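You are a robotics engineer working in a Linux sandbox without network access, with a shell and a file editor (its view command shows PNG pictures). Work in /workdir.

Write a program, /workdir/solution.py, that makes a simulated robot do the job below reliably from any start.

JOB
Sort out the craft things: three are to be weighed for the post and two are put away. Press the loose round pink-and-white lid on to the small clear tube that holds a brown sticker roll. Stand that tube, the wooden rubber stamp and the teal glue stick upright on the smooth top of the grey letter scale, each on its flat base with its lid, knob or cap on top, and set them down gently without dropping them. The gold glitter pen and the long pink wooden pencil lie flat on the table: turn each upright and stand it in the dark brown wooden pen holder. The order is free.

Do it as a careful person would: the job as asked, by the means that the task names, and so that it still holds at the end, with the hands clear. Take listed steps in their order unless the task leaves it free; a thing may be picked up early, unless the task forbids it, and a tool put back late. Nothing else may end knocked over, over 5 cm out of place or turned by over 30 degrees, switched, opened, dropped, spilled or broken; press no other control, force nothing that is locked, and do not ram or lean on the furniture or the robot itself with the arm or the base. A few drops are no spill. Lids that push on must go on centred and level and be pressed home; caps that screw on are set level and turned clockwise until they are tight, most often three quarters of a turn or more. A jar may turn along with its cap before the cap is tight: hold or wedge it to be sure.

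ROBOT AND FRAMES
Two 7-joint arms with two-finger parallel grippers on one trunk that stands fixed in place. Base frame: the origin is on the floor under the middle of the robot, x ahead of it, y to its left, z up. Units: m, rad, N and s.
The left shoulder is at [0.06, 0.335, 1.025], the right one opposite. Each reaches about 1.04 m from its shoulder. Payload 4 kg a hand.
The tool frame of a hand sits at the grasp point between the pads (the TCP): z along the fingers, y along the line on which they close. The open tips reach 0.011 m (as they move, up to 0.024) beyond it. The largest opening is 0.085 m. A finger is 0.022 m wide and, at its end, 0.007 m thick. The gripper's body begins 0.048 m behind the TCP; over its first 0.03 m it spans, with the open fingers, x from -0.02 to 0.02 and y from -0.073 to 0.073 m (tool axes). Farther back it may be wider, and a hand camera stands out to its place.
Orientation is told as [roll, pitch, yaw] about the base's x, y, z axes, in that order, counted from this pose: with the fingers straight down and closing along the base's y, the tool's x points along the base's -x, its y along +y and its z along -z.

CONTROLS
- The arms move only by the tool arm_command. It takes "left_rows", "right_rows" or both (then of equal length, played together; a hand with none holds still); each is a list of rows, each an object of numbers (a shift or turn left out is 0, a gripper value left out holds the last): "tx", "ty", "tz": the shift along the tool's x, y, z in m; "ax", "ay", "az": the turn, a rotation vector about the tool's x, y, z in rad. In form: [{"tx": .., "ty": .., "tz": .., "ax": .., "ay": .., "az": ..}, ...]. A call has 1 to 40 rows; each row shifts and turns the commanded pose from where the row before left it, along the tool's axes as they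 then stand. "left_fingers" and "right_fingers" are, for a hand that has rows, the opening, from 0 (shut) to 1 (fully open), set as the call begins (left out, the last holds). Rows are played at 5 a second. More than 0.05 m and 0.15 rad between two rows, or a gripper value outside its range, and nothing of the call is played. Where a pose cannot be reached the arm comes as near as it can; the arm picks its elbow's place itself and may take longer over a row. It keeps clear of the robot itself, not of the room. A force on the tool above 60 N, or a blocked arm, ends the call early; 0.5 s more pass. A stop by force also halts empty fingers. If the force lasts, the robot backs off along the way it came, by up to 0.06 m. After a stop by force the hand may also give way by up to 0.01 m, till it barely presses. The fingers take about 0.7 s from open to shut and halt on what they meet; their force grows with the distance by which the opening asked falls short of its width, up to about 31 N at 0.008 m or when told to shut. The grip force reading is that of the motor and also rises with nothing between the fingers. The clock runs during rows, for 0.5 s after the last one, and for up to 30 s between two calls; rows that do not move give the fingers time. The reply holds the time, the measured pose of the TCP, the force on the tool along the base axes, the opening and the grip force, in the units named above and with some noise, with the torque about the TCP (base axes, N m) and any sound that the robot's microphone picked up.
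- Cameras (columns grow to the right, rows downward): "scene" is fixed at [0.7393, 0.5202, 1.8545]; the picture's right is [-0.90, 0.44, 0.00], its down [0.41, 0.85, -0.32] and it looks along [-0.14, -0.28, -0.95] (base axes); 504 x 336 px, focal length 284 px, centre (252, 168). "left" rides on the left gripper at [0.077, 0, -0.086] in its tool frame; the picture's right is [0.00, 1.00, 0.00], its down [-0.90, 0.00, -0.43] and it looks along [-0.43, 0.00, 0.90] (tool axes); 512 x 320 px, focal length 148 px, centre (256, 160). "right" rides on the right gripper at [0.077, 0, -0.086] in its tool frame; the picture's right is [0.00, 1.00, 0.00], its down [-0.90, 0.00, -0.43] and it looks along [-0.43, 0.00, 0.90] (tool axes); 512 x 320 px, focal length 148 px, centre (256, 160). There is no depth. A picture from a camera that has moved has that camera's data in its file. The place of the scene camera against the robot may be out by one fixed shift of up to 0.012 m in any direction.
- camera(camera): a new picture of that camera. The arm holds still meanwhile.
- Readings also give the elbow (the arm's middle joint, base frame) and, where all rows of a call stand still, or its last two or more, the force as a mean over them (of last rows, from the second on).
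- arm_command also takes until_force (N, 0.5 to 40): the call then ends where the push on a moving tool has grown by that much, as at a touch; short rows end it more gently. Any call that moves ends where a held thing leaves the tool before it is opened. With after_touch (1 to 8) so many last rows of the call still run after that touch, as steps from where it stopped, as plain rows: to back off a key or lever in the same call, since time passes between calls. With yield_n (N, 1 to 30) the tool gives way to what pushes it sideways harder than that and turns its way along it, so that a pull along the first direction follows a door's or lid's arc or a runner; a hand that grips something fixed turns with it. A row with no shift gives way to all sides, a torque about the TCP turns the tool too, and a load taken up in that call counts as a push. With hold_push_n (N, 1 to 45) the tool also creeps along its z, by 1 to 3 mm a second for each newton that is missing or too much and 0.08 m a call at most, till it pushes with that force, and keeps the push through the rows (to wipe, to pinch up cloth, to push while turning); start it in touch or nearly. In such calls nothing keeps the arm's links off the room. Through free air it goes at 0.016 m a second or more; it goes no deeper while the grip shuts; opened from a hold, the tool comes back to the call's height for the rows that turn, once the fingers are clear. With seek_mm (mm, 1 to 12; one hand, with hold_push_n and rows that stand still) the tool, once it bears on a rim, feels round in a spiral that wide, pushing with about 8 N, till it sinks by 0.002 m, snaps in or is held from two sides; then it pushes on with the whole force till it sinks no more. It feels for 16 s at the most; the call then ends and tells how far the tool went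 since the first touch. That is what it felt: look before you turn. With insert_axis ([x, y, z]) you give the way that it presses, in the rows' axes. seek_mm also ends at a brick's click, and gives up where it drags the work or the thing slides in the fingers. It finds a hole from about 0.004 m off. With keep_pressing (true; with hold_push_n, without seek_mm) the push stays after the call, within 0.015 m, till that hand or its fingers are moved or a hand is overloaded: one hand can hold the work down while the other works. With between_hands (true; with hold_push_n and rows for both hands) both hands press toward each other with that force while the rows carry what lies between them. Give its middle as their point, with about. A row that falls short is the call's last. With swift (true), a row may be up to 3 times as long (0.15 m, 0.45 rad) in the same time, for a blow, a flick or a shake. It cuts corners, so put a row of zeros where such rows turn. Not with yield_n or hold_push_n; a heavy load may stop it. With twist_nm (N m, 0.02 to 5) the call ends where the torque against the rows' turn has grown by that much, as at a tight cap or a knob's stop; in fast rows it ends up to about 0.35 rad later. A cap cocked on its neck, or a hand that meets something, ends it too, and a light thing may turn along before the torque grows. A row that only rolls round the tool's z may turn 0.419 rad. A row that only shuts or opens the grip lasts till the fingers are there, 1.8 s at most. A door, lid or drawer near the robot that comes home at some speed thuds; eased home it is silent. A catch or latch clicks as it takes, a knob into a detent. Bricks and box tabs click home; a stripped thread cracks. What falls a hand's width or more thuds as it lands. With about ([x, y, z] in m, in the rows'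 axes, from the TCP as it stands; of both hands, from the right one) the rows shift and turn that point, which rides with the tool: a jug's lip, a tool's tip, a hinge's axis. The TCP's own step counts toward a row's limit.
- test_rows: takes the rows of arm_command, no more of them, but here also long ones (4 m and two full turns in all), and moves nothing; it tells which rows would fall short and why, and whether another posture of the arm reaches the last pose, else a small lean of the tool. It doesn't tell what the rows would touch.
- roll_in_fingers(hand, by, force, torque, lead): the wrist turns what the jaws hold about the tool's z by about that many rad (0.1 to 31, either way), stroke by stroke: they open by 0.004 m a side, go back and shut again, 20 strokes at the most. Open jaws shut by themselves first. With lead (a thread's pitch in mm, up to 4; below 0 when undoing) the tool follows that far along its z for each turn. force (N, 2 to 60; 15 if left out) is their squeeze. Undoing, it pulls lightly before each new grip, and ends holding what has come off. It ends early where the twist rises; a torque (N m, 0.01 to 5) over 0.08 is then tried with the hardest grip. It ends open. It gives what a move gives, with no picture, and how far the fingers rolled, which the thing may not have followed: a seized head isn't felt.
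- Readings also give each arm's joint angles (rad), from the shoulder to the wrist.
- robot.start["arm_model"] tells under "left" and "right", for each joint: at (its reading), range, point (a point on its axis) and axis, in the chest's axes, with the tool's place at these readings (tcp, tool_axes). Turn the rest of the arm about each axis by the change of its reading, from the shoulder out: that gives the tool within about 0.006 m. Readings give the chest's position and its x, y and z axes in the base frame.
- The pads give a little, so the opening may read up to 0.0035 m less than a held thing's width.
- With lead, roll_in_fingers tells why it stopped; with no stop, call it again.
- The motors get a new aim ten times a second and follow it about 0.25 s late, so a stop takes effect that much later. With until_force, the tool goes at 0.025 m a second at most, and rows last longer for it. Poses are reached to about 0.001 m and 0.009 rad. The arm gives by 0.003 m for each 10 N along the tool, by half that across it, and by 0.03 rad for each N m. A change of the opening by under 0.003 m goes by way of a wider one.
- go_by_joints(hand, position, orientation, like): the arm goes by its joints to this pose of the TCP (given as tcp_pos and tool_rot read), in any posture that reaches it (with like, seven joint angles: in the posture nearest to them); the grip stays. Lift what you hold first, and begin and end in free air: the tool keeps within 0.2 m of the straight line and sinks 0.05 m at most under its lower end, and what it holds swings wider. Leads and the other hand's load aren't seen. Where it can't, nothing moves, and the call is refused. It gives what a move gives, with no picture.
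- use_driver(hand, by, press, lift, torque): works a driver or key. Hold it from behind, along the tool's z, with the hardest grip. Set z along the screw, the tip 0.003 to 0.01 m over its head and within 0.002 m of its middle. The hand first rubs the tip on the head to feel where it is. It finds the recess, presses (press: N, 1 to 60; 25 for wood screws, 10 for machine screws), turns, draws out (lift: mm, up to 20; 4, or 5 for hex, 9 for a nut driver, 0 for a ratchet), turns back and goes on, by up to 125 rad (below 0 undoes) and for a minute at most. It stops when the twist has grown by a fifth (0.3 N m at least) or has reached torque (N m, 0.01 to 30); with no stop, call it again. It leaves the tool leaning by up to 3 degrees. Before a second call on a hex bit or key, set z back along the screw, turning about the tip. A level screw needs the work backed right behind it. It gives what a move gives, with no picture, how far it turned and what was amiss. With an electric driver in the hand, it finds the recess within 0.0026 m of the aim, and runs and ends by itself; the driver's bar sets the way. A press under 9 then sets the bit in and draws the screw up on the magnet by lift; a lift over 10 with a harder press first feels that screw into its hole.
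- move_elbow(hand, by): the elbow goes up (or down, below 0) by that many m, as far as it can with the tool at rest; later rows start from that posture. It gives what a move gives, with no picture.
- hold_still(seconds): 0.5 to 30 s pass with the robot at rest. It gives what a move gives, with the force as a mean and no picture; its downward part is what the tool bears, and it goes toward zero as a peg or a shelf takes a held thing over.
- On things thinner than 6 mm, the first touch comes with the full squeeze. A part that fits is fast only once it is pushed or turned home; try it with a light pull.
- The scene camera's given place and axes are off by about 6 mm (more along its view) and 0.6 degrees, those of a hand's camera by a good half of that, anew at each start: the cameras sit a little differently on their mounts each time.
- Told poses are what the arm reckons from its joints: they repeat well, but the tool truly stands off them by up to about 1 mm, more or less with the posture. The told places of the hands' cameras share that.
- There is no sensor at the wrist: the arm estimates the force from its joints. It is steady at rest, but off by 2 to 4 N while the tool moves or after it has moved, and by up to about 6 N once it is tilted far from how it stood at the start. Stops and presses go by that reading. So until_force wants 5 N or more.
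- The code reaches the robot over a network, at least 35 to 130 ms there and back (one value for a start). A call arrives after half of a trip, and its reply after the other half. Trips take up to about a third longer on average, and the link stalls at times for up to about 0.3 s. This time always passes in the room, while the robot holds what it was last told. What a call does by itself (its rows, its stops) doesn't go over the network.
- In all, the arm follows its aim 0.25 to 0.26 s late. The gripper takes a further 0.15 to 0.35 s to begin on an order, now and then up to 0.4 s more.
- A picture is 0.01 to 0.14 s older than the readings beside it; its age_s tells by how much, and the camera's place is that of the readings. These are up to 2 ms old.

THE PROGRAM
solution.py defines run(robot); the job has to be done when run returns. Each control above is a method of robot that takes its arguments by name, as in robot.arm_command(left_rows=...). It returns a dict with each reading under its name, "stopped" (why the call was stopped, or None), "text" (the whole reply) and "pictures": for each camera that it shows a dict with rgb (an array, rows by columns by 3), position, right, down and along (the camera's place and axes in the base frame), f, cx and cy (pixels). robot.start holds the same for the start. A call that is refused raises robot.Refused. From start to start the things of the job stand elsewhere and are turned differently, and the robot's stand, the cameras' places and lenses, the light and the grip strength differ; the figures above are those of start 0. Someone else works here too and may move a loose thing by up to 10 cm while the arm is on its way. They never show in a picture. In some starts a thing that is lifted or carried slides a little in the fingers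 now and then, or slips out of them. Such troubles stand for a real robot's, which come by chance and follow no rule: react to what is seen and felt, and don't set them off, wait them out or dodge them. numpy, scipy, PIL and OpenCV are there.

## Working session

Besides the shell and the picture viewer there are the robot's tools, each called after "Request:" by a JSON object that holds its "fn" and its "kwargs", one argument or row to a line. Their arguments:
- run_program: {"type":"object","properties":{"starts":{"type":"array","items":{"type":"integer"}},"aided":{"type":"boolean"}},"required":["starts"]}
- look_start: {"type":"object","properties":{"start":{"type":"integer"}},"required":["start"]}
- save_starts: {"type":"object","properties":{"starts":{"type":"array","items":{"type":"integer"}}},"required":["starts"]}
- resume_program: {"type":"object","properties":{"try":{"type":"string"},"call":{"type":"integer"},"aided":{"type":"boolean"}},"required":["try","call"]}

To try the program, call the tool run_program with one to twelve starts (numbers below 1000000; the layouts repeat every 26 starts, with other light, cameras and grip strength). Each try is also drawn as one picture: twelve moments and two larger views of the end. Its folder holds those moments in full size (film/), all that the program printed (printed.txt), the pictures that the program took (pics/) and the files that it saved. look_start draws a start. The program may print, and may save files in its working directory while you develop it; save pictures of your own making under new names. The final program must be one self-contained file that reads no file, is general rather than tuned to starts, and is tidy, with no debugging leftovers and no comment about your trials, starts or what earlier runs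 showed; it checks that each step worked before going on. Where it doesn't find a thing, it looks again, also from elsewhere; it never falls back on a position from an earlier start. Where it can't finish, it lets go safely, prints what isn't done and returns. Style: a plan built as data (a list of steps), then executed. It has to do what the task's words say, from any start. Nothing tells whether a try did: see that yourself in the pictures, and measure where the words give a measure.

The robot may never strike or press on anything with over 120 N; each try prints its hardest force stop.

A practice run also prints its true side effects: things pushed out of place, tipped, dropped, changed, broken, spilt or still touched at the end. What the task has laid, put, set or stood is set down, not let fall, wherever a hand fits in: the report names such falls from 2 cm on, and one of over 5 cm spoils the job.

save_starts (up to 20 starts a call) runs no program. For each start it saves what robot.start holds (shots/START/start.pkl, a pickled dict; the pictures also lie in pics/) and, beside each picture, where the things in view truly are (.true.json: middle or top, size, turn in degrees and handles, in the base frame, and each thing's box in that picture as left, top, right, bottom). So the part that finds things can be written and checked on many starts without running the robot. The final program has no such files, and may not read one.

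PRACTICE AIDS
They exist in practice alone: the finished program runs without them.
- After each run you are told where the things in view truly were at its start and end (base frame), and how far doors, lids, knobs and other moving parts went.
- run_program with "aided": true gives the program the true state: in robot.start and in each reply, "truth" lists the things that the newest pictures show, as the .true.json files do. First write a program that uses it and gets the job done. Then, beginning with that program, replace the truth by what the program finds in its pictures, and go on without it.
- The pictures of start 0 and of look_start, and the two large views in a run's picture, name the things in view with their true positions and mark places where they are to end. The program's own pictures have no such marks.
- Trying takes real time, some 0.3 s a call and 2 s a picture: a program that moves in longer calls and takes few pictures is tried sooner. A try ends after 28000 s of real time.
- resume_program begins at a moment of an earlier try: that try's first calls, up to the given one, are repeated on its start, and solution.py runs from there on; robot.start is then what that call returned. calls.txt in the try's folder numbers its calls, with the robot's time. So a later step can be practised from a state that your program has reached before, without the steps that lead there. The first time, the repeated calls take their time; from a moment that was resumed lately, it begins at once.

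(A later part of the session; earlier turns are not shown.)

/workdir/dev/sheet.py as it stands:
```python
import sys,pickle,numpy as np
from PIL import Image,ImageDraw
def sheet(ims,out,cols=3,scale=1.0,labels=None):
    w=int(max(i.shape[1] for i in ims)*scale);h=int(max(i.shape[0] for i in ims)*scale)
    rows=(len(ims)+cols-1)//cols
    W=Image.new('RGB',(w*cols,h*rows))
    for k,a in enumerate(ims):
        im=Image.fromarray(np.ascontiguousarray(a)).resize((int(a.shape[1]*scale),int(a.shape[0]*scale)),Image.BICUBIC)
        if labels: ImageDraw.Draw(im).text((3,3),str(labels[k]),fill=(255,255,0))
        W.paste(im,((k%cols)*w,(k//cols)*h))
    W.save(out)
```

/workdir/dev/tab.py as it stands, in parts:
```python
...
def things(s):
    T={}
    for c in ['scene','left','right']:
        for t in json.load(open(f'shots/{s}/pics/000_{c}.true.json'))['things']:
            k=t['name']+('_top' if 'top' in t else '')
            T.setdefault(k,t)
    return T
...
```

View /workdir/dev/v2.png

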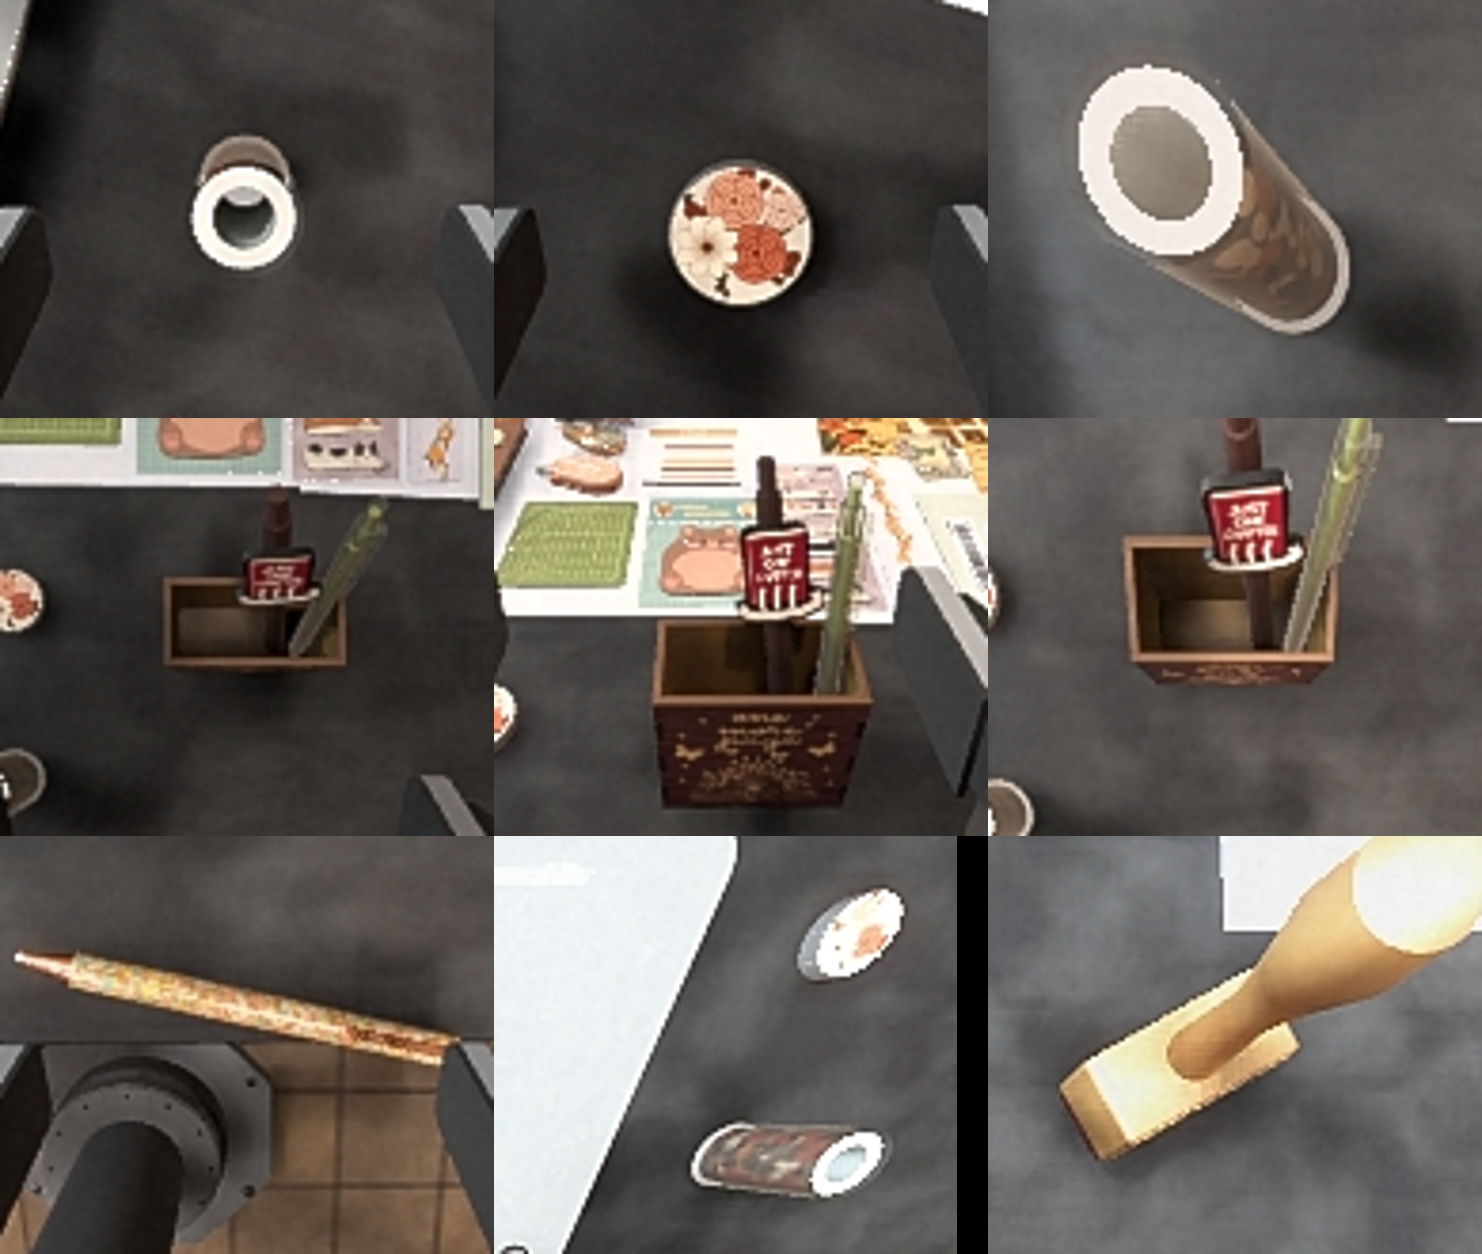

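```bash
cd /workdir; cat > dev/p_motion.py <<'E'
# ---------------------------------------------------------------- geometry

UP = np.array([0.0, 0.0, 1.0])
TOLD_ZERO = np.diag([-1.0, 1.0, -1.0])      # the tool's axes at roll = pitch = yaw = 0
CAMERA_AHEAD = np.diag([1.0, -1.0, -1.0])   # fingers down, camera on the far side
CAMERA_AT = np.array([0.077, 0.0, -0.086])
CAMERA_LEAN = 0.445                         # at this lean a hand camera looks straight down
FULL_GAP = 0.085


class Setback(Exception):
    """A step did not work out; it may be tried anew."""


def turn(vector):
    return Rotation.from_rotvec(vector).as_matrix()


def bearing(angle):
    return np.array([np.cos(angle), np.sin(angle), 0.0])


def heading_of(vector):
    return float(np.arctan2(vector[1], vector[0]))


def wrap(angle):
    return (angle + np.pi) % (2 * np.pi) - np.pi


def at_height(point, z):
    return np.array([point[0], point[1], z])


def attitude(heading, lean=0.0, roll=0.0):
    """Tool axes: camera toward the heading, fingers leaning that way, then rolled about it."""
    return turn(heading * UP) @ turn([roll, 0, 0]) @ turn([0, -lean, 0]) @ CAMERA_AHEAD


def swing_and_yaw(axes):
    """Splits tool axes into a swing away from straight down and a yaw about the vertical."""
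    normal = np.cross(-UP, axes[:, 2])
    size = np.linalg.norm(normal)
    swing = normal / max(size, 1e-9) * np.arctan2(size, -axes[2, 2])
    return swing, heading_of(turn(-swing) @ axes[:, 0])


def tip_reach(gap):
    """How far the finger tips stand beyond the TCP at this opening."""
    return 0.011 + 0.93 * (np.sqrt(0.0572 ** 2 - (gap / 2 - 0.0049) ** 2) - 0.0431)


def tip_depth(axes, gap):
    """How far the lowest corner of the finger tips lies under the TCP."""
    return -axes[2, 2] * tip_reach(gap) + 0.011 * abs(axes[2, 0]) + (gap / 2 + 0.007) * abs(axes[2, 1])


def hand_balls(gap):
    """The hand and wrist as balls (x, y, z, radius) in the tool frame."""
    tip, half = tip_reach(gap), gap / 2
    balls = []
    for side in (-1, 1):
        for x in (-0.007, 0.007):
            balls += [(x, side * (half + 0.004), tip - back, 0.004) for back in (0.004, 0.012, 0.02)]
        balls += [(0, side * (half + 0.006), tip - 0.034, 0.012),
                  (0, side * (half + 0.014), tip - 0.052, 0.016),
                  (0, side * (half / 2 + 0.032), -0.058, 0.02),
                  (0, side * 0.046, -0.08, 0.021),
                  (0.08, side * 0.012, -0.098, 0.027)]
    balls += [(0, 0, -0.068, 0.02)]
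    balls += [(0, 0, z, 0.047) for z in (-0.11, -0.15, -0.19, -0.23, -0.27, -0.31)]
    return np.array(balls)


def clearance(poses, balls, things):
    """The least distance between balls that ride on the tool and the given things."""
    points = np.concatenate([place + balls[:, :3] @ axes.T for place, axes in poses])
    radii = np.tile(balls[:, 3], len(poses))
    return min([1.0] + [float(np.min(thing.distance(points) - radii)) for thing in things])


# ---------------------------------------------------------------- arms

class Arm:
    """One arm: its readings, its reach and its moves in the base frame."""

    def __init__(self, robot, side):
        self.robot, self.side, self.reading = robot, side, robot.start
        model = robot.start["arm_model"][side]
        points = np.array(model["point"]) + robot.start["chest position"]
        self.shoulder = points[1]
        self.stretch = np.linalg.norm(points[3] - points[1]) + np.linalg.norm(points[5] - points[3])
        self.hand_length = np.linalg.norm(np.subtract(model["tcp"], model["point"][5]))
        wound = -model["at"][6] * np.dot(model["axis"][6], model["tool_axes"][2])
        self.yaw = wound + self.outward(self.place)
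        self.yaw += wrap(swing_and_yaw(self.axes)[1] - self.yaw)

    @property
    def place(self):
        return np.array(self.reading[self.side + "_tcp_pos"])

    @property
    def axes(self):
        return Rotation.from_euler("xyz", self.reading[self.side + "_tool_rot"]).as_matrix() @ TOLD_ZERO

    @property
    def pose(self):
        return self.place, self.axes

    @property
    def gap(self):
        return self.reading[self.side + "_finger_gap"]

    @property
    def force(self):
        return np.array(self.reading[self.side + "_wrist_force"])

    def outward(self, point):
        return heading_of(np.asarray(point)[:2] - self.shoulder[:2])

    def spare_reach(self, place, axes):
        """How far the wrist is from the ends of its range, in m."""
        span = np.linalg.norm(place - self.hand_length * axes[:, 2] - self.shoulder)
        return min(self.stretch - 0.015 - span, span - 0.27)

    def twist(self, place, axes):
        """How far the hand is turned from the middle of the wrist's range."""
        return wrap(swing_and_yaw(axes)[1] - self.outward(place))

    def path(self, goals, step=0.04, swivel=0.14):
        """Poses in short steps through the goals, turning the way that the wrist allows."""
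        place, axes = self.pose
        swing, yaw = swing_and_yaw(axes)
        yaw = self.yaw + wrap(yaw - self.yaw)
        poses = []
        for to_place, to_axes in goals:
            to_swing, to_yaw = swing_and_yaw(to_axes)
            to_yaw = yaw + wrap(to_yaw - yaw)
            if abs(to_yaw - self.outward(to_place)) > np.pi + 0.25:
                to_yaw = self.outward(to_place) + self.twist(to_place, to_axes)
            angle = np.linalg.norm(to_swing - swing) + abs(to_yaw - yaw)
            count = int(max(np.linalg.norm(to_place - place) / step, angle / swivel)) + 1
            for share in np.arange(1, count + 1) / count:
                poses.append((place + share * (to_place - place),
                              turn(swing + share * (to_swing - swing))
                              @ attitude(yaw + share * (to_yaw - yaw))))
            place, swing, yaw = to_place, to_swing, to_yaw
        return poses

    def play(self, rows, gap=None, **options):
        if gap is not None:
            options[self.side + "_fingers"] = float(np.clip(gap / FULL_GAP, 0, 1))
        self.reading = self.robot.arm_command(**{self.side + "_rows": rows}, **options)
        return self.reading["stopped"]

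    def follow(self, poses, gap=None, **options):
        """Plays the poses as rows; tells why the arm stopped early, if it did."""
        for first in range(0, len(poses), 40):
            place, axes = self.pose
            rows, yaw = [], self.yaw
            for to_place, to_axes in poses[first:first + 40]:
                step = np.r_[axes.T @ (to_place - place), Rotation.from_matrix(axes.T @ to_axes).as_rotvec()]
                step[:3] *= min(1, 0.049 / max(np.linalg.norm(step[:3]), 1e-9))
                step[3:] *= min(1, 0.149 / max(np.linalg.norm(step[3:]), 1e-9))
                rows.append(dict(zip(("tx", "ty", "tz", "ax", "ay", "az"), map(float, step))))
                place, axes = place + axes @ step[:3], axes @ turn(step[3:])
                yaw += wrap(swing_and_yaw(axes)[1] - yaw)
            stopped = self.play(rows, gap, **options)
            middle = (self.yaw + yaw) / 2 if stopped else yaw
            self.yaw = middle + wrap(swing_and_yaw(self.axes)[1] - middle)
            if stopped:
                return stopped
        return None

    def move(self, *goals, step=0.04, gap=None):
        """Goes through the goals, which have to be reached."""
        stopped = self.follow(self.path(goals, step), gap)
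        if stopped or np.linalg.norm(self.place - goals[-1][0]) > 0.01:
            raise Setback(f"the {self.side} arm fell short ({stopped})")

    def settle(self, place, axes):
        """Takes out what error a move has left."""
        for _ in range(2):
            if np.linalg.norm(self.place - place) > 0.0006:
                self.move((place, axes))

    def touch(self, place, axes, force=6.0, step=0.003):
        """Creeps toward the place; tells whether something was met on the way."""
        return bool(self.follow(self.path([(place, axes)], step), until_force=force))

    def grip(self, gap):
        self.play([{}] * 5, gap)
        return self.gap
E
cat > solution.py <<'E'
import numpy as np, pickle
from scipy.spatial.transform import Rotation
exec(open('/workdir/dev/p_motion.py').read())
def truth(r):
    t=r['truth']; t=t['things'] if isinstance(t,dict) else t
    return {x['name']:x for x in t if 'centre' in x}
def run(robot):
    R=Arm(robot,'right'); L=Arm(robot,'left'); print(R.yaw,L.yaw,R.stretch,R.hand_length)
    T=truth(robot.start); C={k:np.array(v['centre']) for k,v in T.items()}
    def show(tag,a):
        r=a.reading
        extra=[l for l in r['text'].split('\n') if not l.startswith(('left','right','chest','time_s'))]
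        print(tag,r['time_s'],a.place,a.gap,r[a.side+'_grasp_force'],a.force,r['stopped'],extra)
    def see(*names):
        t=truth(robot.camera(camera='right'))
        for n in names: print('   ',{k:v for k,v in t.get(n,{}).items() if k!='box'})
    L.move((np.array([0.35,0.5,1.02]),attitude(0.3,0.2))); show('park',L)
    lid,tube=C['sticker tube lid'],C['sticker tube']
    A=attitude(R.outward(lid),0.2)
    R.move((at_height(lid,0.93),attitude(R.outward(lid),0.45)),gap=0.05); show('over',R)
    g=at_height(lid,0.75+tip_depth(A,0.034)+0.001); g[:2]-=A[:2,2]*0.02
    R.move((g+0.02*UP,A)); show('hover',R); print('err',R.place-g-0.02*UP)
    for i in range(3):
        R.move((g+0.02*UP,A)); print('err',R.place-g-0.02*UP)
    for i in range(2):
        R.play([{}]); print('still',R.place-g-0.02*UP)
    R.touch(g-0.01*UP,A); show('table',R); print('tip z',R.place[2]-tip_depth(R.axes,R.gap))
    R.move((g,A)); R.settle(g,A); show('at',R)
    R.grip(0); show('grip',R); see('sticker tube lid')
    off=R.place-lid
    R.move((g+0.07*UP,A)); show('lift',R); see('sticker tube lid')
    p=at_height(tube,0.802+0.0035)+off
    R.move((p+0.012*UP,A)); R.settle(p+0.012*UP,A); show('above',R); see('sticker tube lid','sticker tube')
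    for i in range(9):
        R.move((p+(0.001-0.0015*i)*UP,A)); show('down %.4f'%(0.001-0.0015*i),R); 
        if i%2==0: see('sticker tube lid')
        if R.force[2]>25: break
    R.grip(0.05); show('open',R); see('sticker tube lid','sticker tube')
    R.move((p+0.03*UP,A)); R.grip(0)
    V=attitude(R.outward(lid)); q=at_height(tube,0.81+0.024)
    R.move((q+0.005*UP,V)); R.touch(q-0.012*UP,V); show('press touch',R)
    R.play([{}]*10,hold_push_n=25); show('press',R); see('sticker tube lid','sticker tube')
    R.move((q+0.03*UP,V)); see('sticker tube lid','sticker tube')
    R.move((q+0.03*UP,attitude(0.3,1.3)),gap=0.085); R.move((q+[-0.04,0,0.0],attitude(0.3,1.3))); see('sticker tube lid','sticker tube')
E
```

```text
(no output)
```

Request:
{"fn": "run_program", "kwargs": {
  "starts": [3],
  "aided": true
}}

```text
start 3: the program crashed; ended at 34 s after 30 calls; force stops 0; side effects: none; picture: runs/004_start3/film.png
truly, at the start (base frame, m): sticker tube middle [0.6, -0.12, 0.776], turned -90.0 degrees; rubber stamp middle [0.715, 0.336, 0.789], turned -61.0 degrees; letter scale pan top [0.648, 0.05, 0.768], turned -90.0 degrees; glue stick middle [0.494, 0.29, 0.798], turned -28.0 degrees; glitter pen middle [0.49, -0.185, 0.756], turned 77.0 degrees; pen holder top [0.68, -0.25, 0.753], turned -90.0 degrees; pencil middle [0.558, 0.502, 0.754], turned -180.0 degrees; letter scale middle [0.63, 0.05, 0.759], turned -90.0 degrees; letter scale tare button middle [0.544, -0.005, 0.769], slid to -0.0 (shut 0.0, open 0.002); sticker roll middle [0.6, -0.12, 0.776], turned -90.0 degrees; book charm pen middle [0.688, -0.26, 0.828], turned -160.0 degrees; gel pen middle [0.69, -0.283, 0.824], turned 170.0 degrees; pen holder middle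 [0.68, -0.25, 0.789], turned -90.0 degrees; sticker tube lid middle [0.7, -0.12, 0.753], turned -90.0 degrees
truly, at the end (base frame, m): sticker tube middle [0.602, -0.119, 0.776], turned -90.0 degrees; rubber stamp middle [0.715, 0.336, 0.789], turned -61.0 degrees; letter scale pan top [0.648, 0.05, 0.768], turned -90.0 degrees; glue stick middle [0.494, 0.29, 0.798], turned -28.0 degrees; glitter pen middle [0.49, -0.185, 0.756], turned 77.0 degrees; pen holder top [0.68, -0.25, 0.753], turned -90.0 degrees; pencil middle [0.558, 0.502, 0.754], turned -180.0 degrees; sticker tube lid middle [0.602, -0.119, 0.806], turned -90.0 degrees; sticker roll middle [0.602, -0.119, 0.776], turned -90.0 degrees; letter scale tare button middle [0.544, -0.005, 0.769], slid to -0.0 (shut 0.0, open 0.002); pen holder middle [0.68, -0.25, 0.789], turned -90.0 degrees; book charm pen middle [0.688, -0.26, 0.828], turned -160.0 degrees; gel pen middle [0.69, -0.283, 0.824], turned 170.0 degrees; letter scale middle [0.63, 0.05, 0.759], turned -90.0 degrees; wrapped craft mat middle [0.831, -0.139, 0.751], turned -91.0 degrees; bear sticky note pack middle [0.826, -0.23, 0.752], turned -90.0 degrees
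truly, parts that move: letter scale tare button slides from 0 (shut) to 2 (open) mm: -0 at the start, -0 to -0 on the way, -0 at the end
r tube lid', 'centre': [0.7, -0.12, 0.823], 'size': [0.034, 0.034, 0.007], 'yaw': -90.0, 'tilt': 0, 'foot_top_z': [0.82, 0.827]}
above 24.8 [ 0.5967 -0.1212  0.84  ] 0.0338 42.9 [-1.1 -0.6  0. ] None []
    {'name': 'sticker tube lid', 'centre': [0.601, -0.12, 0.818], 'size': [0.034, 0.034, 0.007], 'yaw': -90.0, 'tilt': 0, 'foot_top_z': [0.814, 0.821]}
    {'name': 'sticker tube', 'centre': [0.6, -0.12, 0.776], 'size': [0.033, 0.033, 0.052], 'yaw': -90.0, 'tilt': 0, 'foot_top_z': [0.75, 0.802]}
down 0.0010 25.6 [ 0.5969 -0.122   0.8296] 0.0338 42.7 [-0.7 -0.2  0.8] None []
    {'name': 'sticker tube lid', 'centre': [0.6, -0.12, 0.807], 'size': [0.034, 0.034, 0.007], 'yaw': -90.0, 'tilt': 0, 'foot_top_z': [0.804, 0.811]}
down -0.0005 26.5 [ 0.5962 -0.1207  0.829 ] 0.0338 43.0 [-0.8 -1.6  2.1] None []
down -0.0020 27.2 [ 0.5967 -0.1211  0.8287] 0.0338 42.4 [-1.8 -1.   6.7] None []
    {'name': 'sticker tube lid', 'centre': [0.6, -0.119, 0.806], 'size': [0.034, 0.034, 0.007], 'yaw': -90.0, 'tilt': 0, 'foot_top_z': [0.803, 0.81]}
down -0.0035 28.1 [ 0.5966 -0.1214  0.8275] 0.0338 43.0 [-1.  -1.7  9.2] None ['heard: snap']
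down -0.0050 28.8 [ 0.5972 -0.1208  0.8273] 0.0338 43.2 [-2.9 -0.8 15.8] None []
    {'name': 'sticker tube lid', 'centre': [0.601, -0.119, 0.805], 'size': [0.034, 0.034, 0.007], 'yaw': -90.0, 'tilt': 0, 'foot_top_z': [0.802, 0.809]}
down -0.0065 29.6 [ 0.598  -0.1209  0.8274] 0.0338 42.9 [-4.  -0.5 22.8] None []
down -0.0080 30.4 [ 0.5981 -0.1205  0.8272] 0.0338 42.9 [-3.4 -0.6 32.2] None []
    {'name': 'sticker tube lid', 'centre': [0.602, -0.119, 0.805], 'size': [0.034, 0.034, 0.007], 'yaw': -90.0, 'tilt': 0, 'foot_top_z': [0.801, 0.809]}
open 33.4 [ 0.5975 -0.1202  0.8278] 0.0505 0.0 [-0.8 -0.6 -1.2] None []
    {'name': 'sticker tube lid', 'centre': [0.602, -0.119, 0.806], 'size': [0.034, 0.034, 0.007], 'yaw': -90.0, 'tilt': 0, 'foot_top_z': [0.802, 0.809]}
    {'name': 'sticker tube', 'centre': [0.602, -0.119, 0.776], 'size': [0.033, 0.033, 0.052], 'yaw': -90.0, 'tilt': 0, 'foot_top_z': [0.75, 0.802]}
Traceback (most recent call last):
  File "solution.py", line 39, in run
    R.move((p+0.03*UP,A)); R.grip(0)
    ~~~~~~^^^^^^^^^^^^^^^
  File "<string>", line 179, in move
<run_path>.Setback: the right arm fell short (None)
```

```bash
cd /workdir; d=$(ls -d runs/* | tail -1); cat $d/printed.txt | head -24
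```

```text
3.141592653589793 -3.141592653589793 0.7352377711576932 0.3095000646203487
park 6.0 [0.3497 0.501  1.0197] 0.0851 0.0 [-0.6  0.2 -1.6] None []
over 11.3 [ 0.7    -0.1194  0.9295] 0.0505 0.1 [-0.6 -0.8 -0.6] None []
hover 12.8 [ 0.6962 -0.1219  0.796 ] 0.0505 0.1 [ 0.3 -0.1  0.6] None []
err [-3.43636665e-05 -6.32015693e-04  3.62138094e-04]
err [-3.43636665e-05  3.67984307e-04  3.62138094e-04]
err [-3.43636665e-05  2.67984307e-04  3.62138094e-04]
err [ 5.65636334e-04 -4.32015693e-04 -3.78619058e-05]
still [ 3.65636334e-04 -2.32015693e-04 -3.78619058e-05]
still [ 3.65636334e-04 -3.32015693e-04 -3.78619058e-05]
table 19.5 [ 0.6962 -0.1216  0.7733] 0.0505 0.2 [ 0.3 -1.3  0.7] stopped in row 10 (right hand): the force on the tool changed by as much as was asked; the commanded pose now lies on the row's line, as far along as the tool got ["stopped in row 10 (right hand): the force on the tool changed by as much as was asked; the commanded pose now lies on the row's line, as far along as the tool got"]
tip z 0.7508866552524909
at 20.2 [ 0.6963 -0.1215  0.7755] 0.0505 0.0 [ 1.2 -0.2 -1.2] None []
grip 22.4 [ 0.6963 -0.1214  0.7758] 0.0338 43.0 [-0.2 -0.5 -1.2] None []
    {'name': 'sticker tube lid', 'centre': [0.7, -0.12, 0.754], 'size': [0.034, 0.034, 0.007], 'yaw': -90.0, 'tilt': 0, 'foot_top_z': [0.75, 0.757]}
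lift 23.4 [ 0.6959 -0.1213  0.8455] 0.0338 42.3 [ 1.1 -0.7 -0.2] None []
    {'name': 'sticker tube lid', 'centre': [0.7, -0.12, 0.823], 'size': [0.034, 0.034, 0.007], 'yaw': -90.0, 'tilt': 0, 'foot_top_z': [0.82, 0.827]}
above 24.8 [ 0.5967 -0.1212  0.84  ] 0.0338 42.9 [-1.1 -0.6  0. ] None []
    {'name': 'sticker tube lid', 'centre': [0.601, -0.12, 0.818], 'size': [0.034, 0.034, 0.007], 'yaw': -90.0, 'tilt': 0, 'foot_top_z': [0.814, 0.821]}
    {'name': 'sticker tube', 'centre': [0.6, -0.12, 0.776], 'size': [0.033, 0.033, 0.052], 'yaw': -90.0, 'tilt': 0, 'foot_top_z': [0.75, 0.802]}
down 0.0010 25.6 [ 0.5969 -0.122   0.8296] 0.0338 42.7 [-0.7 -0.2  0.8] None []
    {'name': 'sticker tube lid', 'centre': [0.6, -0.12, 0.807], 'size': [0.034, 0.034, 0.007], 'yaw': -90.0, 'tilt': 0, 'foot_top_z': [0.804, 0.811]}
down -0.0005 26.5 [ 0.5962 -0.1207  0.829 ] 0.0338 43.0 [-0.8 -1.6  2.1] None []
down -0.0020 27.2 [ 0.5967 -0.1211  0.8287] 0.0338 42.4 [-1.8 -1.   6.7] None []
```

```bash
cd /workdir; ls runs runs/004_start3/pics | tr '\n' ' '; python3 -c "
import sys,glob;sys.path.insert(0,'dev')
from sheet import *
fs=sorted(glob.glob('runs/004_start3/pics/*right.png'))[1:]
sheet([np.array(Image.open(f))[110:270,176:336] for f in fs],'dev/v.png',4,2.4,[f[-13:] for f in fs])
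"
```

```text
runs: 003_start3 004_start3  runs/004_start3/pics: 000_left.json 000_left.png 000_right.json 000_right.png 000_scene.json 000_scene.png 016_right.json 016_right.png 018_right.json 018_right.png 020_right.json 020_right.png 022_right.json 022_right.png 025_right.json 025_right.png 029_right.json 029_right.png 032_right.json 032_right.png 035_right.json 035_right.png 
```

View /workdir/dev/v.png

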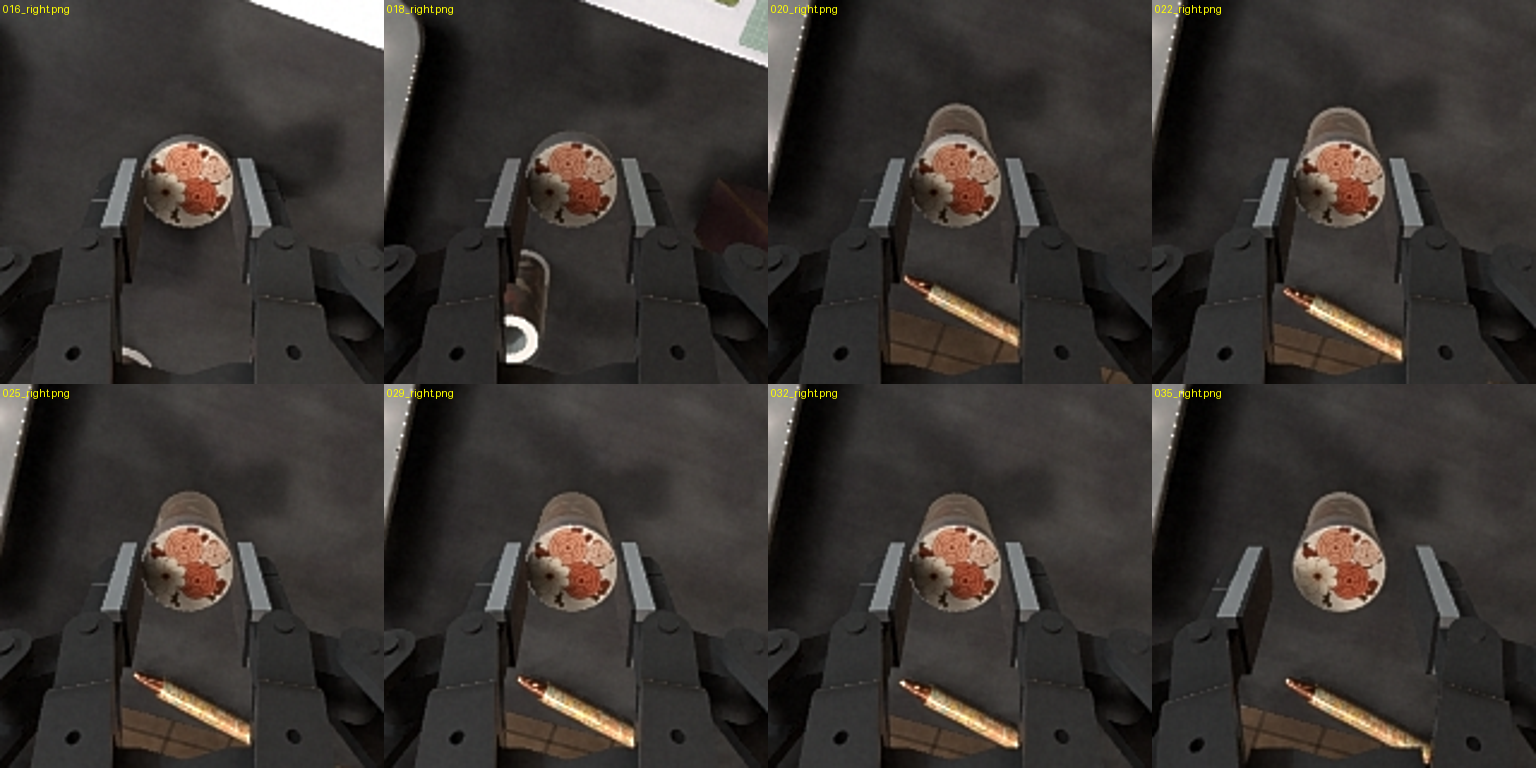

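```bash
cd /workdir; sed -n 14,22p runs/004_start3/calls.txt
python3 - <<'E'
s=open('dev/p_motion.py').read()
s=s.replace('''    def grip(self, gap):''','''    def shift(self, way, step=0.02, gap=None):
        """Moves by this much from the commanded pose, as after a press."""
        count = int(np.linalg.norm(way) / step) + 1
        row = dict(zip(("tx", "ty", "tz"), map(float, self.axes.T @ way / count)))
        return self.play([row] * count, gap)

    def grip(self, gap):''')
open('dev/p_motion.py','w').write(s)
E
cat > solution.py <<'E'
import numpy as np, pickle
from scipy.spatial.transform import Rotation
exec(open('/workdir/dev/p_motion.py').read())
def truth(r):
    t=r['truth']; t=t['things'] if isinstance(t,dict) else t
    return {x['name']:x for x in t if 'centre' in x}
def run(robot):
    print(robot.start.keys())
    import pickle
    s0=pickle.load(open('/workdir/shots/3/start.pkl','rb')); robot.start.setdefault('arm_model',s0['arm_model'])
    robot.start={**robot.start,**robot.hold_still(seconds=0.5)}
    R=Arm(robot,'right'); R.yaw=swing_and_yaw(R.axes)[1]
    def show(tag,a):
        r=a.reading
        extra=[l[:200] for l in r['text'].split('\n') if not l.startswith(('left','right','chest','time_s'))]
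        print(tag,r['time_s'],a.place,a.gap,a.force,extra)
    def see(*names):
        t=truth(robot.camera(camera='right'))
        for n in names: print('   ',n[-4:],[t.get(n,{}).get(k) for k in ('centre','tilt','foot_top_z')])
        return t
    p,A=R.pose
    N=('sticker tube lid','sticker tube')
    for off in ([0.005,0,0],[0,0.0035,0],[-0.003,0,0],[0,-0.002,0],[0,0,0]):
        t=see(*N); d=np.array(t[N[1]]['centre'])-t[N[0]]['centre']; d[2]=0
        q=R.place+d+off; R.move((q,A)); R.settle(q,A); print('OFF',off); see(*N)
        R.touch(q-0.02*UP,A,5); show('touch',R)
        R.play([{}]*8,hold_push_n=20,insert_axis=list(map(float,-A[2]))); show('push',R); see(*N)
        snap='snap' in R.reading['text']
        R.shift(0.016*UP); show('up',R); t=see(*N)
        if t[N[1]]['centre'][2]>0.78: break
    R.touch(R.place-0.03*UP,A,5); R.grip(0.05); R.shift(0.03*UP); R.grip(0); t=see(*N)
    V=attitude(0.3); q=at_height(t[N[0]]['centre'],0.81+0.024)
    R.move((q+0.005*UP,V)); R.touch(q-0.012*UP,V); show('press touch',R)
    R.play([{}]*15,hold_push_n=45); show('press',R); see(*N)
    R.shift(0.04*UP); see(*N)
    R.move((q+0.03*UP,attitude(0.3,1.3)),gap=0.085); R.move((q+[-0.03,0,0.0],attitude(0.3,1.3))); see(*N)
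E
```

```text
14 23.5 s camera
15 24.8 s arm_command
16 24.9 s camera
17 25.6 s arm_command
18 25.7 s camera
19 26.5 s arm_command
20 27.2 s arm_command
21 27.3 s camera
22 28.1 s arm_command
```

Request:
{"fn": "resume_program", "kwargs": {
  "try": "runs/004_start3",
  "call": 15,
  "aided": true
}}

```text
start 3: the program ran to its end; ended at 72 s after 57 calls; force stops 0; side effects: none; picture: runs/005_start3/film.png
truly, at the start (base frame, m): sticker tube middle [0.6, -0.12, 0.776], turned -90.0 degrees; rubber stamp middle [0.715, 0.336, 0.789], turned -61.0 degrees; letter scale pan top [0.648, 0.05, 0.768], turned -90.0 degrees; glue stick middle [0.494, 0.29, 0.798], turned -28.0 degrees; glitter pen middle [0.49, -0.185, 0.756], turned 77.0 degrees; pen holder top [0.68, -0.25, 0.753], turned -90.0 degrees; pencil middle [0.558, 0.502, 0.754], turned -180.0 degrees; letter scale middle [0.63, 0.05, 0.759], turned -90.0 degrees; letter scale tare button middle [0.544, -0.005, 0.769], slid to -0.0 (shut 0.0, open 0.002); sticker roll middle [0.6, -0.12, 0.776], turned -90.0 degrees; book charm pen middle [0.688, -0.26, 0.828], turned -160.0 degrees; gel pen middle [0.69, -0.283, 0.824], turned 170.0 degrees; pen holder middle [0.68, -0.25, 0.789], turned -90.0 degrees; sticker tube lid middle [0.7, -0.12, 0.753], turned -90.0 degrees
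truly, at the end (base frame, m): sticker tube middle [0.597, -0.121, 0.776], turned -90.0 degrees; rubber stamp middle [0.715, 0.336, 0.789], turned -61.0 degrees; letter scale pan top [0.648, 0.05, 0.768], turned -90.0 degrees; glue stick middle [0.494, 0.29, 0.798], turned -28.0 degrees; glitter pen middle [0.49, -0.185, 0.756], turned 77.0 degrees; pen holder top [0.68, -0.25, 0.753], turned -90.0 degrees; pencil middle [0.558, 0.502, 0.754], turned -180.0 degrees; sticker tube lid middle [0.597, -0.121, 0.806], turned -90.0 degrees; sticker roll middle [0.597, -0.121, 0.776], turned -90.0 degrees; letter scale tare button middle [0.544, -0.005, 0.769], slid to -0.0 (shut 0.0, open 0.002); pen holder middle [0.68, -0.25, 0.789], turned -90.0 degrees; book charm pen middle [0.688, -0.26, 0.828], turned -160.0 degrees; letter scale middle [0.63, 0.05, 0.759], turned -90.0 degrees; gel pen middle [0.69, -0.283, 0.824], turned 170.0 degrees; wrapped craft mat middle [0.831, -0.139, 0.751], turned -91.0 degrees; bear sticky note pack middle [0.826, -0.23, 0.752], turned -90.0 degrees
truly, parts that move: letter scale tare button slides from 0 (shut) to 2 (open) mm: -0 at the start, -0 to -0 on the way, -0 at the end
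]
    tube [[0.603, -0.119, 0.776], 0, [0.749, 0.802]]
up 42.1 [ 0.5953 -0.1209  0.8283] 0.0338 [-0.5 -1.1 -0.3] []
     lid [[0.599, -0.12, 0.806], 2, [0.802, 0.81]]
    tube [[0.598, -0.12, 0.777], 2, [0.75, 0.803]]
     lid [[0.599, -0.12, 0.806], 2, [0.802, 0.81]]
    tube [[0.598, -0.12, 0.777], 2, [0.75, 0.803]]
OFF [0, -0.002, 0]
     lid [[0.598, -0.121, 0.807], 1, [0.803, 0.811]]
    tube [[0.598, -0.121, 0.777], 1, [0.751, 0.803]]
touch 44.3 [ 0.5952 -0.1226  0.828 ] 0.0338 [ 0.1 -1.2  1. ] ["stopped in row 3 (right hand): the force on the tool changed by as much as was asked; the commanded pose now lies on the row's line, as far along as the tool got"]
push 46.4 [ 0.5976 -0.1215  0.8273] 0.0338 [-1.8 -2.5 20. ] []
     lid [[0.602, -0.12, 0.805], 2, [0.801, 0.809]]
    tube [[0.601, -0.12, 0.776], 1, [0.749, 0.802]]
up 47.2 [ 0.5949 -0.1224  0.8295] 0.0338 [0.6 0.4 0.2] []
     lid [[0.599, -0.121, 0.807], 2, [0.803, 0.812]]
    tube [[0.597, -0.121, 0.778], 2, [0.751, 0.805]]
     lid [[0.598, -0.121, 0.807], 2, [0.803, 0.812]]
    tube [[0.597, -0.121, 0.778], 2, [0.751, 0.804]]
OFF [0, 0, 0]
     lid [[0.598, -0.121, 0.808], 2, [0.803, 0.812]]
    tube [[0.596, -0.121, 0.778], 2, [0.751, 0.805]]
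touch 50.9 [ 0.594  -0.1219  0.8281] 0.0338 [-0.8 -2.3  1.2] ["stopped in row 3 (right hand): the force on the tool changed by as much as was asked; the commanded pose now lies on the row's line, as far along as the tool got"]
push 53.1 [ 0.5968 -0.1213  0.8273] 0.0338 [-3.6 -2.5 18.1] []
     lid [[0.601, -0.12, 0.805], 2, [0.801, 0.809]]
    tube [[0.6, -0.12, 0.776], 2, [0.749, 0.802]]
up 53.9 [ 0.594  -0.1224  0.8296] 0.0338 [ 0.  -0.9  0.2] []
     lid [[0.598, -0.121, 0.808], 2, [0.804, 0.812]]
    tube [[0.597, -0.121, 0.778], 2, [0.751, 0.805]]
     lid [[0.596, -0.121, 0.806], 0, [0.802, 0.809]]
    tube [[0.596, -0.121, 0.776], 0, [0.75, 0.802]]
press touch 63.2 [ 0.5959 -0.1209  0.8335] 0.0 [-1.3 -0.4  1.8] ["stopped in row 5 (right hand): the force on the tool changed by as much as was asked; the commanded pose now lies on the row's line, as far along as the tool got"]
press 66.7 [ 0.6006 -0.1189  0.8325] 0.0 [-8.4 -4.9 42.8] []
     lid [[0.602, -0.119, 0.805], 0, [0.801, 0.809]]
    tube [[0.602, -0.119, 0.775], 0, [0.749, 0.802]]
     lid [[0.597, -0.121, 0.806], 0, [0.802, 0.809]]
    tube [[0.597, -0.121, 0.776], 0, [0.75, 0.802]]
     lid [[0.597, -0.121, 0.806], 0, [0.802, 0.809]]
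    tube [[0.597, -0.121, 0.776], 0, [0.75, 0.802]]
```

```bash
cd /workdir; d=$(ls -d runs/* | tail -1); echo $d; cat $d/printed.txt | head -45
```

```text
runs/005_start3
dict_keys(['stopped', 'text', 'time_s', 'left_tcp_pos', 'left_tool_rot', 'left_wrist_force', 'left_wrist_torque', 'left_finger_gap', 'left_grasp_force', 'left_joint angles', 'left_elbow', 'right_tcp_pos', 'right_tool_rot', 'right_wrist_force', 'right_wrist_torque', 'right_finger_gap', 'right_grasp_force', 'right_joint angles', 'right_elbow', "right joints allow a turn about the tool's z of", 'chest position', 'chest axes', 'truth', 'pictures', 'arm_model'])
     lid [[0.601, -0.12, 0.818], 0, [0.814, 0.822]]
    tube [[0.6, -0.12, 0.776], 0, [0.75, 0.802]]
OFF [0.005, 0, 0]
     lid [[0.604, -0.12, 0.818], 0, [0.814, 0.821]]
    tube [[0.6, -0.12, 0.776], 0, [0.75, 0.802]]
touch 28.8 [ 0.6014 -0.1213  0.8276] 0.0338 [-0.7  0.1  0.7] ["stopped in row 7 (right hand): the force on the tool changed by as much as was asked; the commanded pose now lies on the row's line, as far along as the tool got"]
push 30.9 [ 0.604  -0.1198  0.827 ] 0.0338 [-4.4 -1.7 19.2] []
     lid [[0.608, -0.118, 0.805], 1, [0.801, 0.809]]
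    tube [[0.602, -0.119, 0.776], 1, [0.75, 0.803]]
up 31.8 [ 0.6011 -0.1212  0.8284] 0.0338 [-0.1 -0.2  0. ] []
     lid [[0.605, -0.12, 0.806], 2, [0.802, 0.81]]
    tube [[0.601, -0.12, 0.776], 0, [0.75, 0.802]]
     lid [[0.605, -0.12, 0.806], 2, [0.802, 0.81]]
    tube [[0.601, -0.12, 0.776], 0, [0.75, 0.802]]
OFF [0, 0.0035, 0]
     lid [[0.601, -0.116, 0.807], 2, [0.803, 0.811]]
    tube [[0.601, -0.12, 0.776], 0, [0.75, 0.802]]
touch 33.9 [ 0.5983 -0.1173  0.8278] 0.0338 [-0.9 -0.2  0.3] ["stopped in row 3 (right hand): the force on the tool changed by as much as was asked; the commanded pose now lies on the row's line, as far along as the tool got"]
push 36.1 [ 0.5995 -0.1168  0.8272] 0.0338 [-3.7 -3.8 19.5] []
     lid [[0.604, -0.115, 0.805], 1, [0.801, 0.809]]
    tube [[0.602, -0.119, 0.776], 1, [0.75, 0.802]]
up 36.9 [ 0.5972 -0.1177  0.8296] 0.0338 [-0.3 -0.1  0.6] []
     lid [[0.601, -0.116, 0.807], 1, [0.803, 0.811]]
    tube [[0.602, -0.119, 0.776], 0, [0.75, 0.802]]
     lid [[0.601, -0.116, 0.807], 1, [0.803, 0.811]]
    tube [[0.602, -0.119, 0.776], 0, [0.75, 0.802]]
OFF [-0.003, 0, 0]
     lid [[0.599, -0.119, 0.807], 2, [0.803, 0.811]]
    tube [[0.602, -0.119, 0.776], 0, [0.75, 0.802]]
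touch 39.1 [ 0.5965 -0.1201  0.8291] 0.0338 [-0.5 -0.2  0.9] ["stopped in row 3 (right hand): the force on the tool changed by as much as was asked; the commanded pose now lies on the row's line, as far along as the tool got"]
push 41.2 [ 0.599  -0.1201  0.8272] 0.0338 [-3.4 -2.9 19.6] ['heard: snap']
     lid [[0.603, -0.118, 0.805], 0, [0.802, 0.809]]
    tube [[0.603, -0.119, 0.776], 0, [0.749, 0.802]]
up 42.1 [ 0.5953 -0.1209  0.8283] 0.0338 [-0.5 -1.1 -0.3] []
     lid [[0.599, -0.12, 0.806], 2, [0.802, 0.81]]
    tube [[0.598, -0.12, 0.777], 2, [0.75, 0.803]]
     lid [[0.599, -0.12, 0.806], 2, [0.802, 0.81]]
    tube [[0.598, -0.12, 0.777], 2, [0.75, 0.803]]
OFF [0, -0.002, 0]
     lid [[0.598, -0.121, 0.807], 1, [0.803, 0.811]]
    tube [[0.598, -0.121, 0.777], 1, [0.751, 0.803]]
touch 44.3 [ 0.5952 -0.1226  0.828 ] 0.0338 [ 0.1 -1.2  1. ] ["stopped in row 3 (right hand): the force on the tool changed by as much as was asked; the commanded pose now lies on the row's line, as far along as the tool got"]
push 46.4 [ 0.5976 -0.1215  0.8273] 0.0338 [-1.8 -2.5 20. ] []
     lid [[0.602, -0.12, 0.805], 2, [0.801, 0.809]]
```

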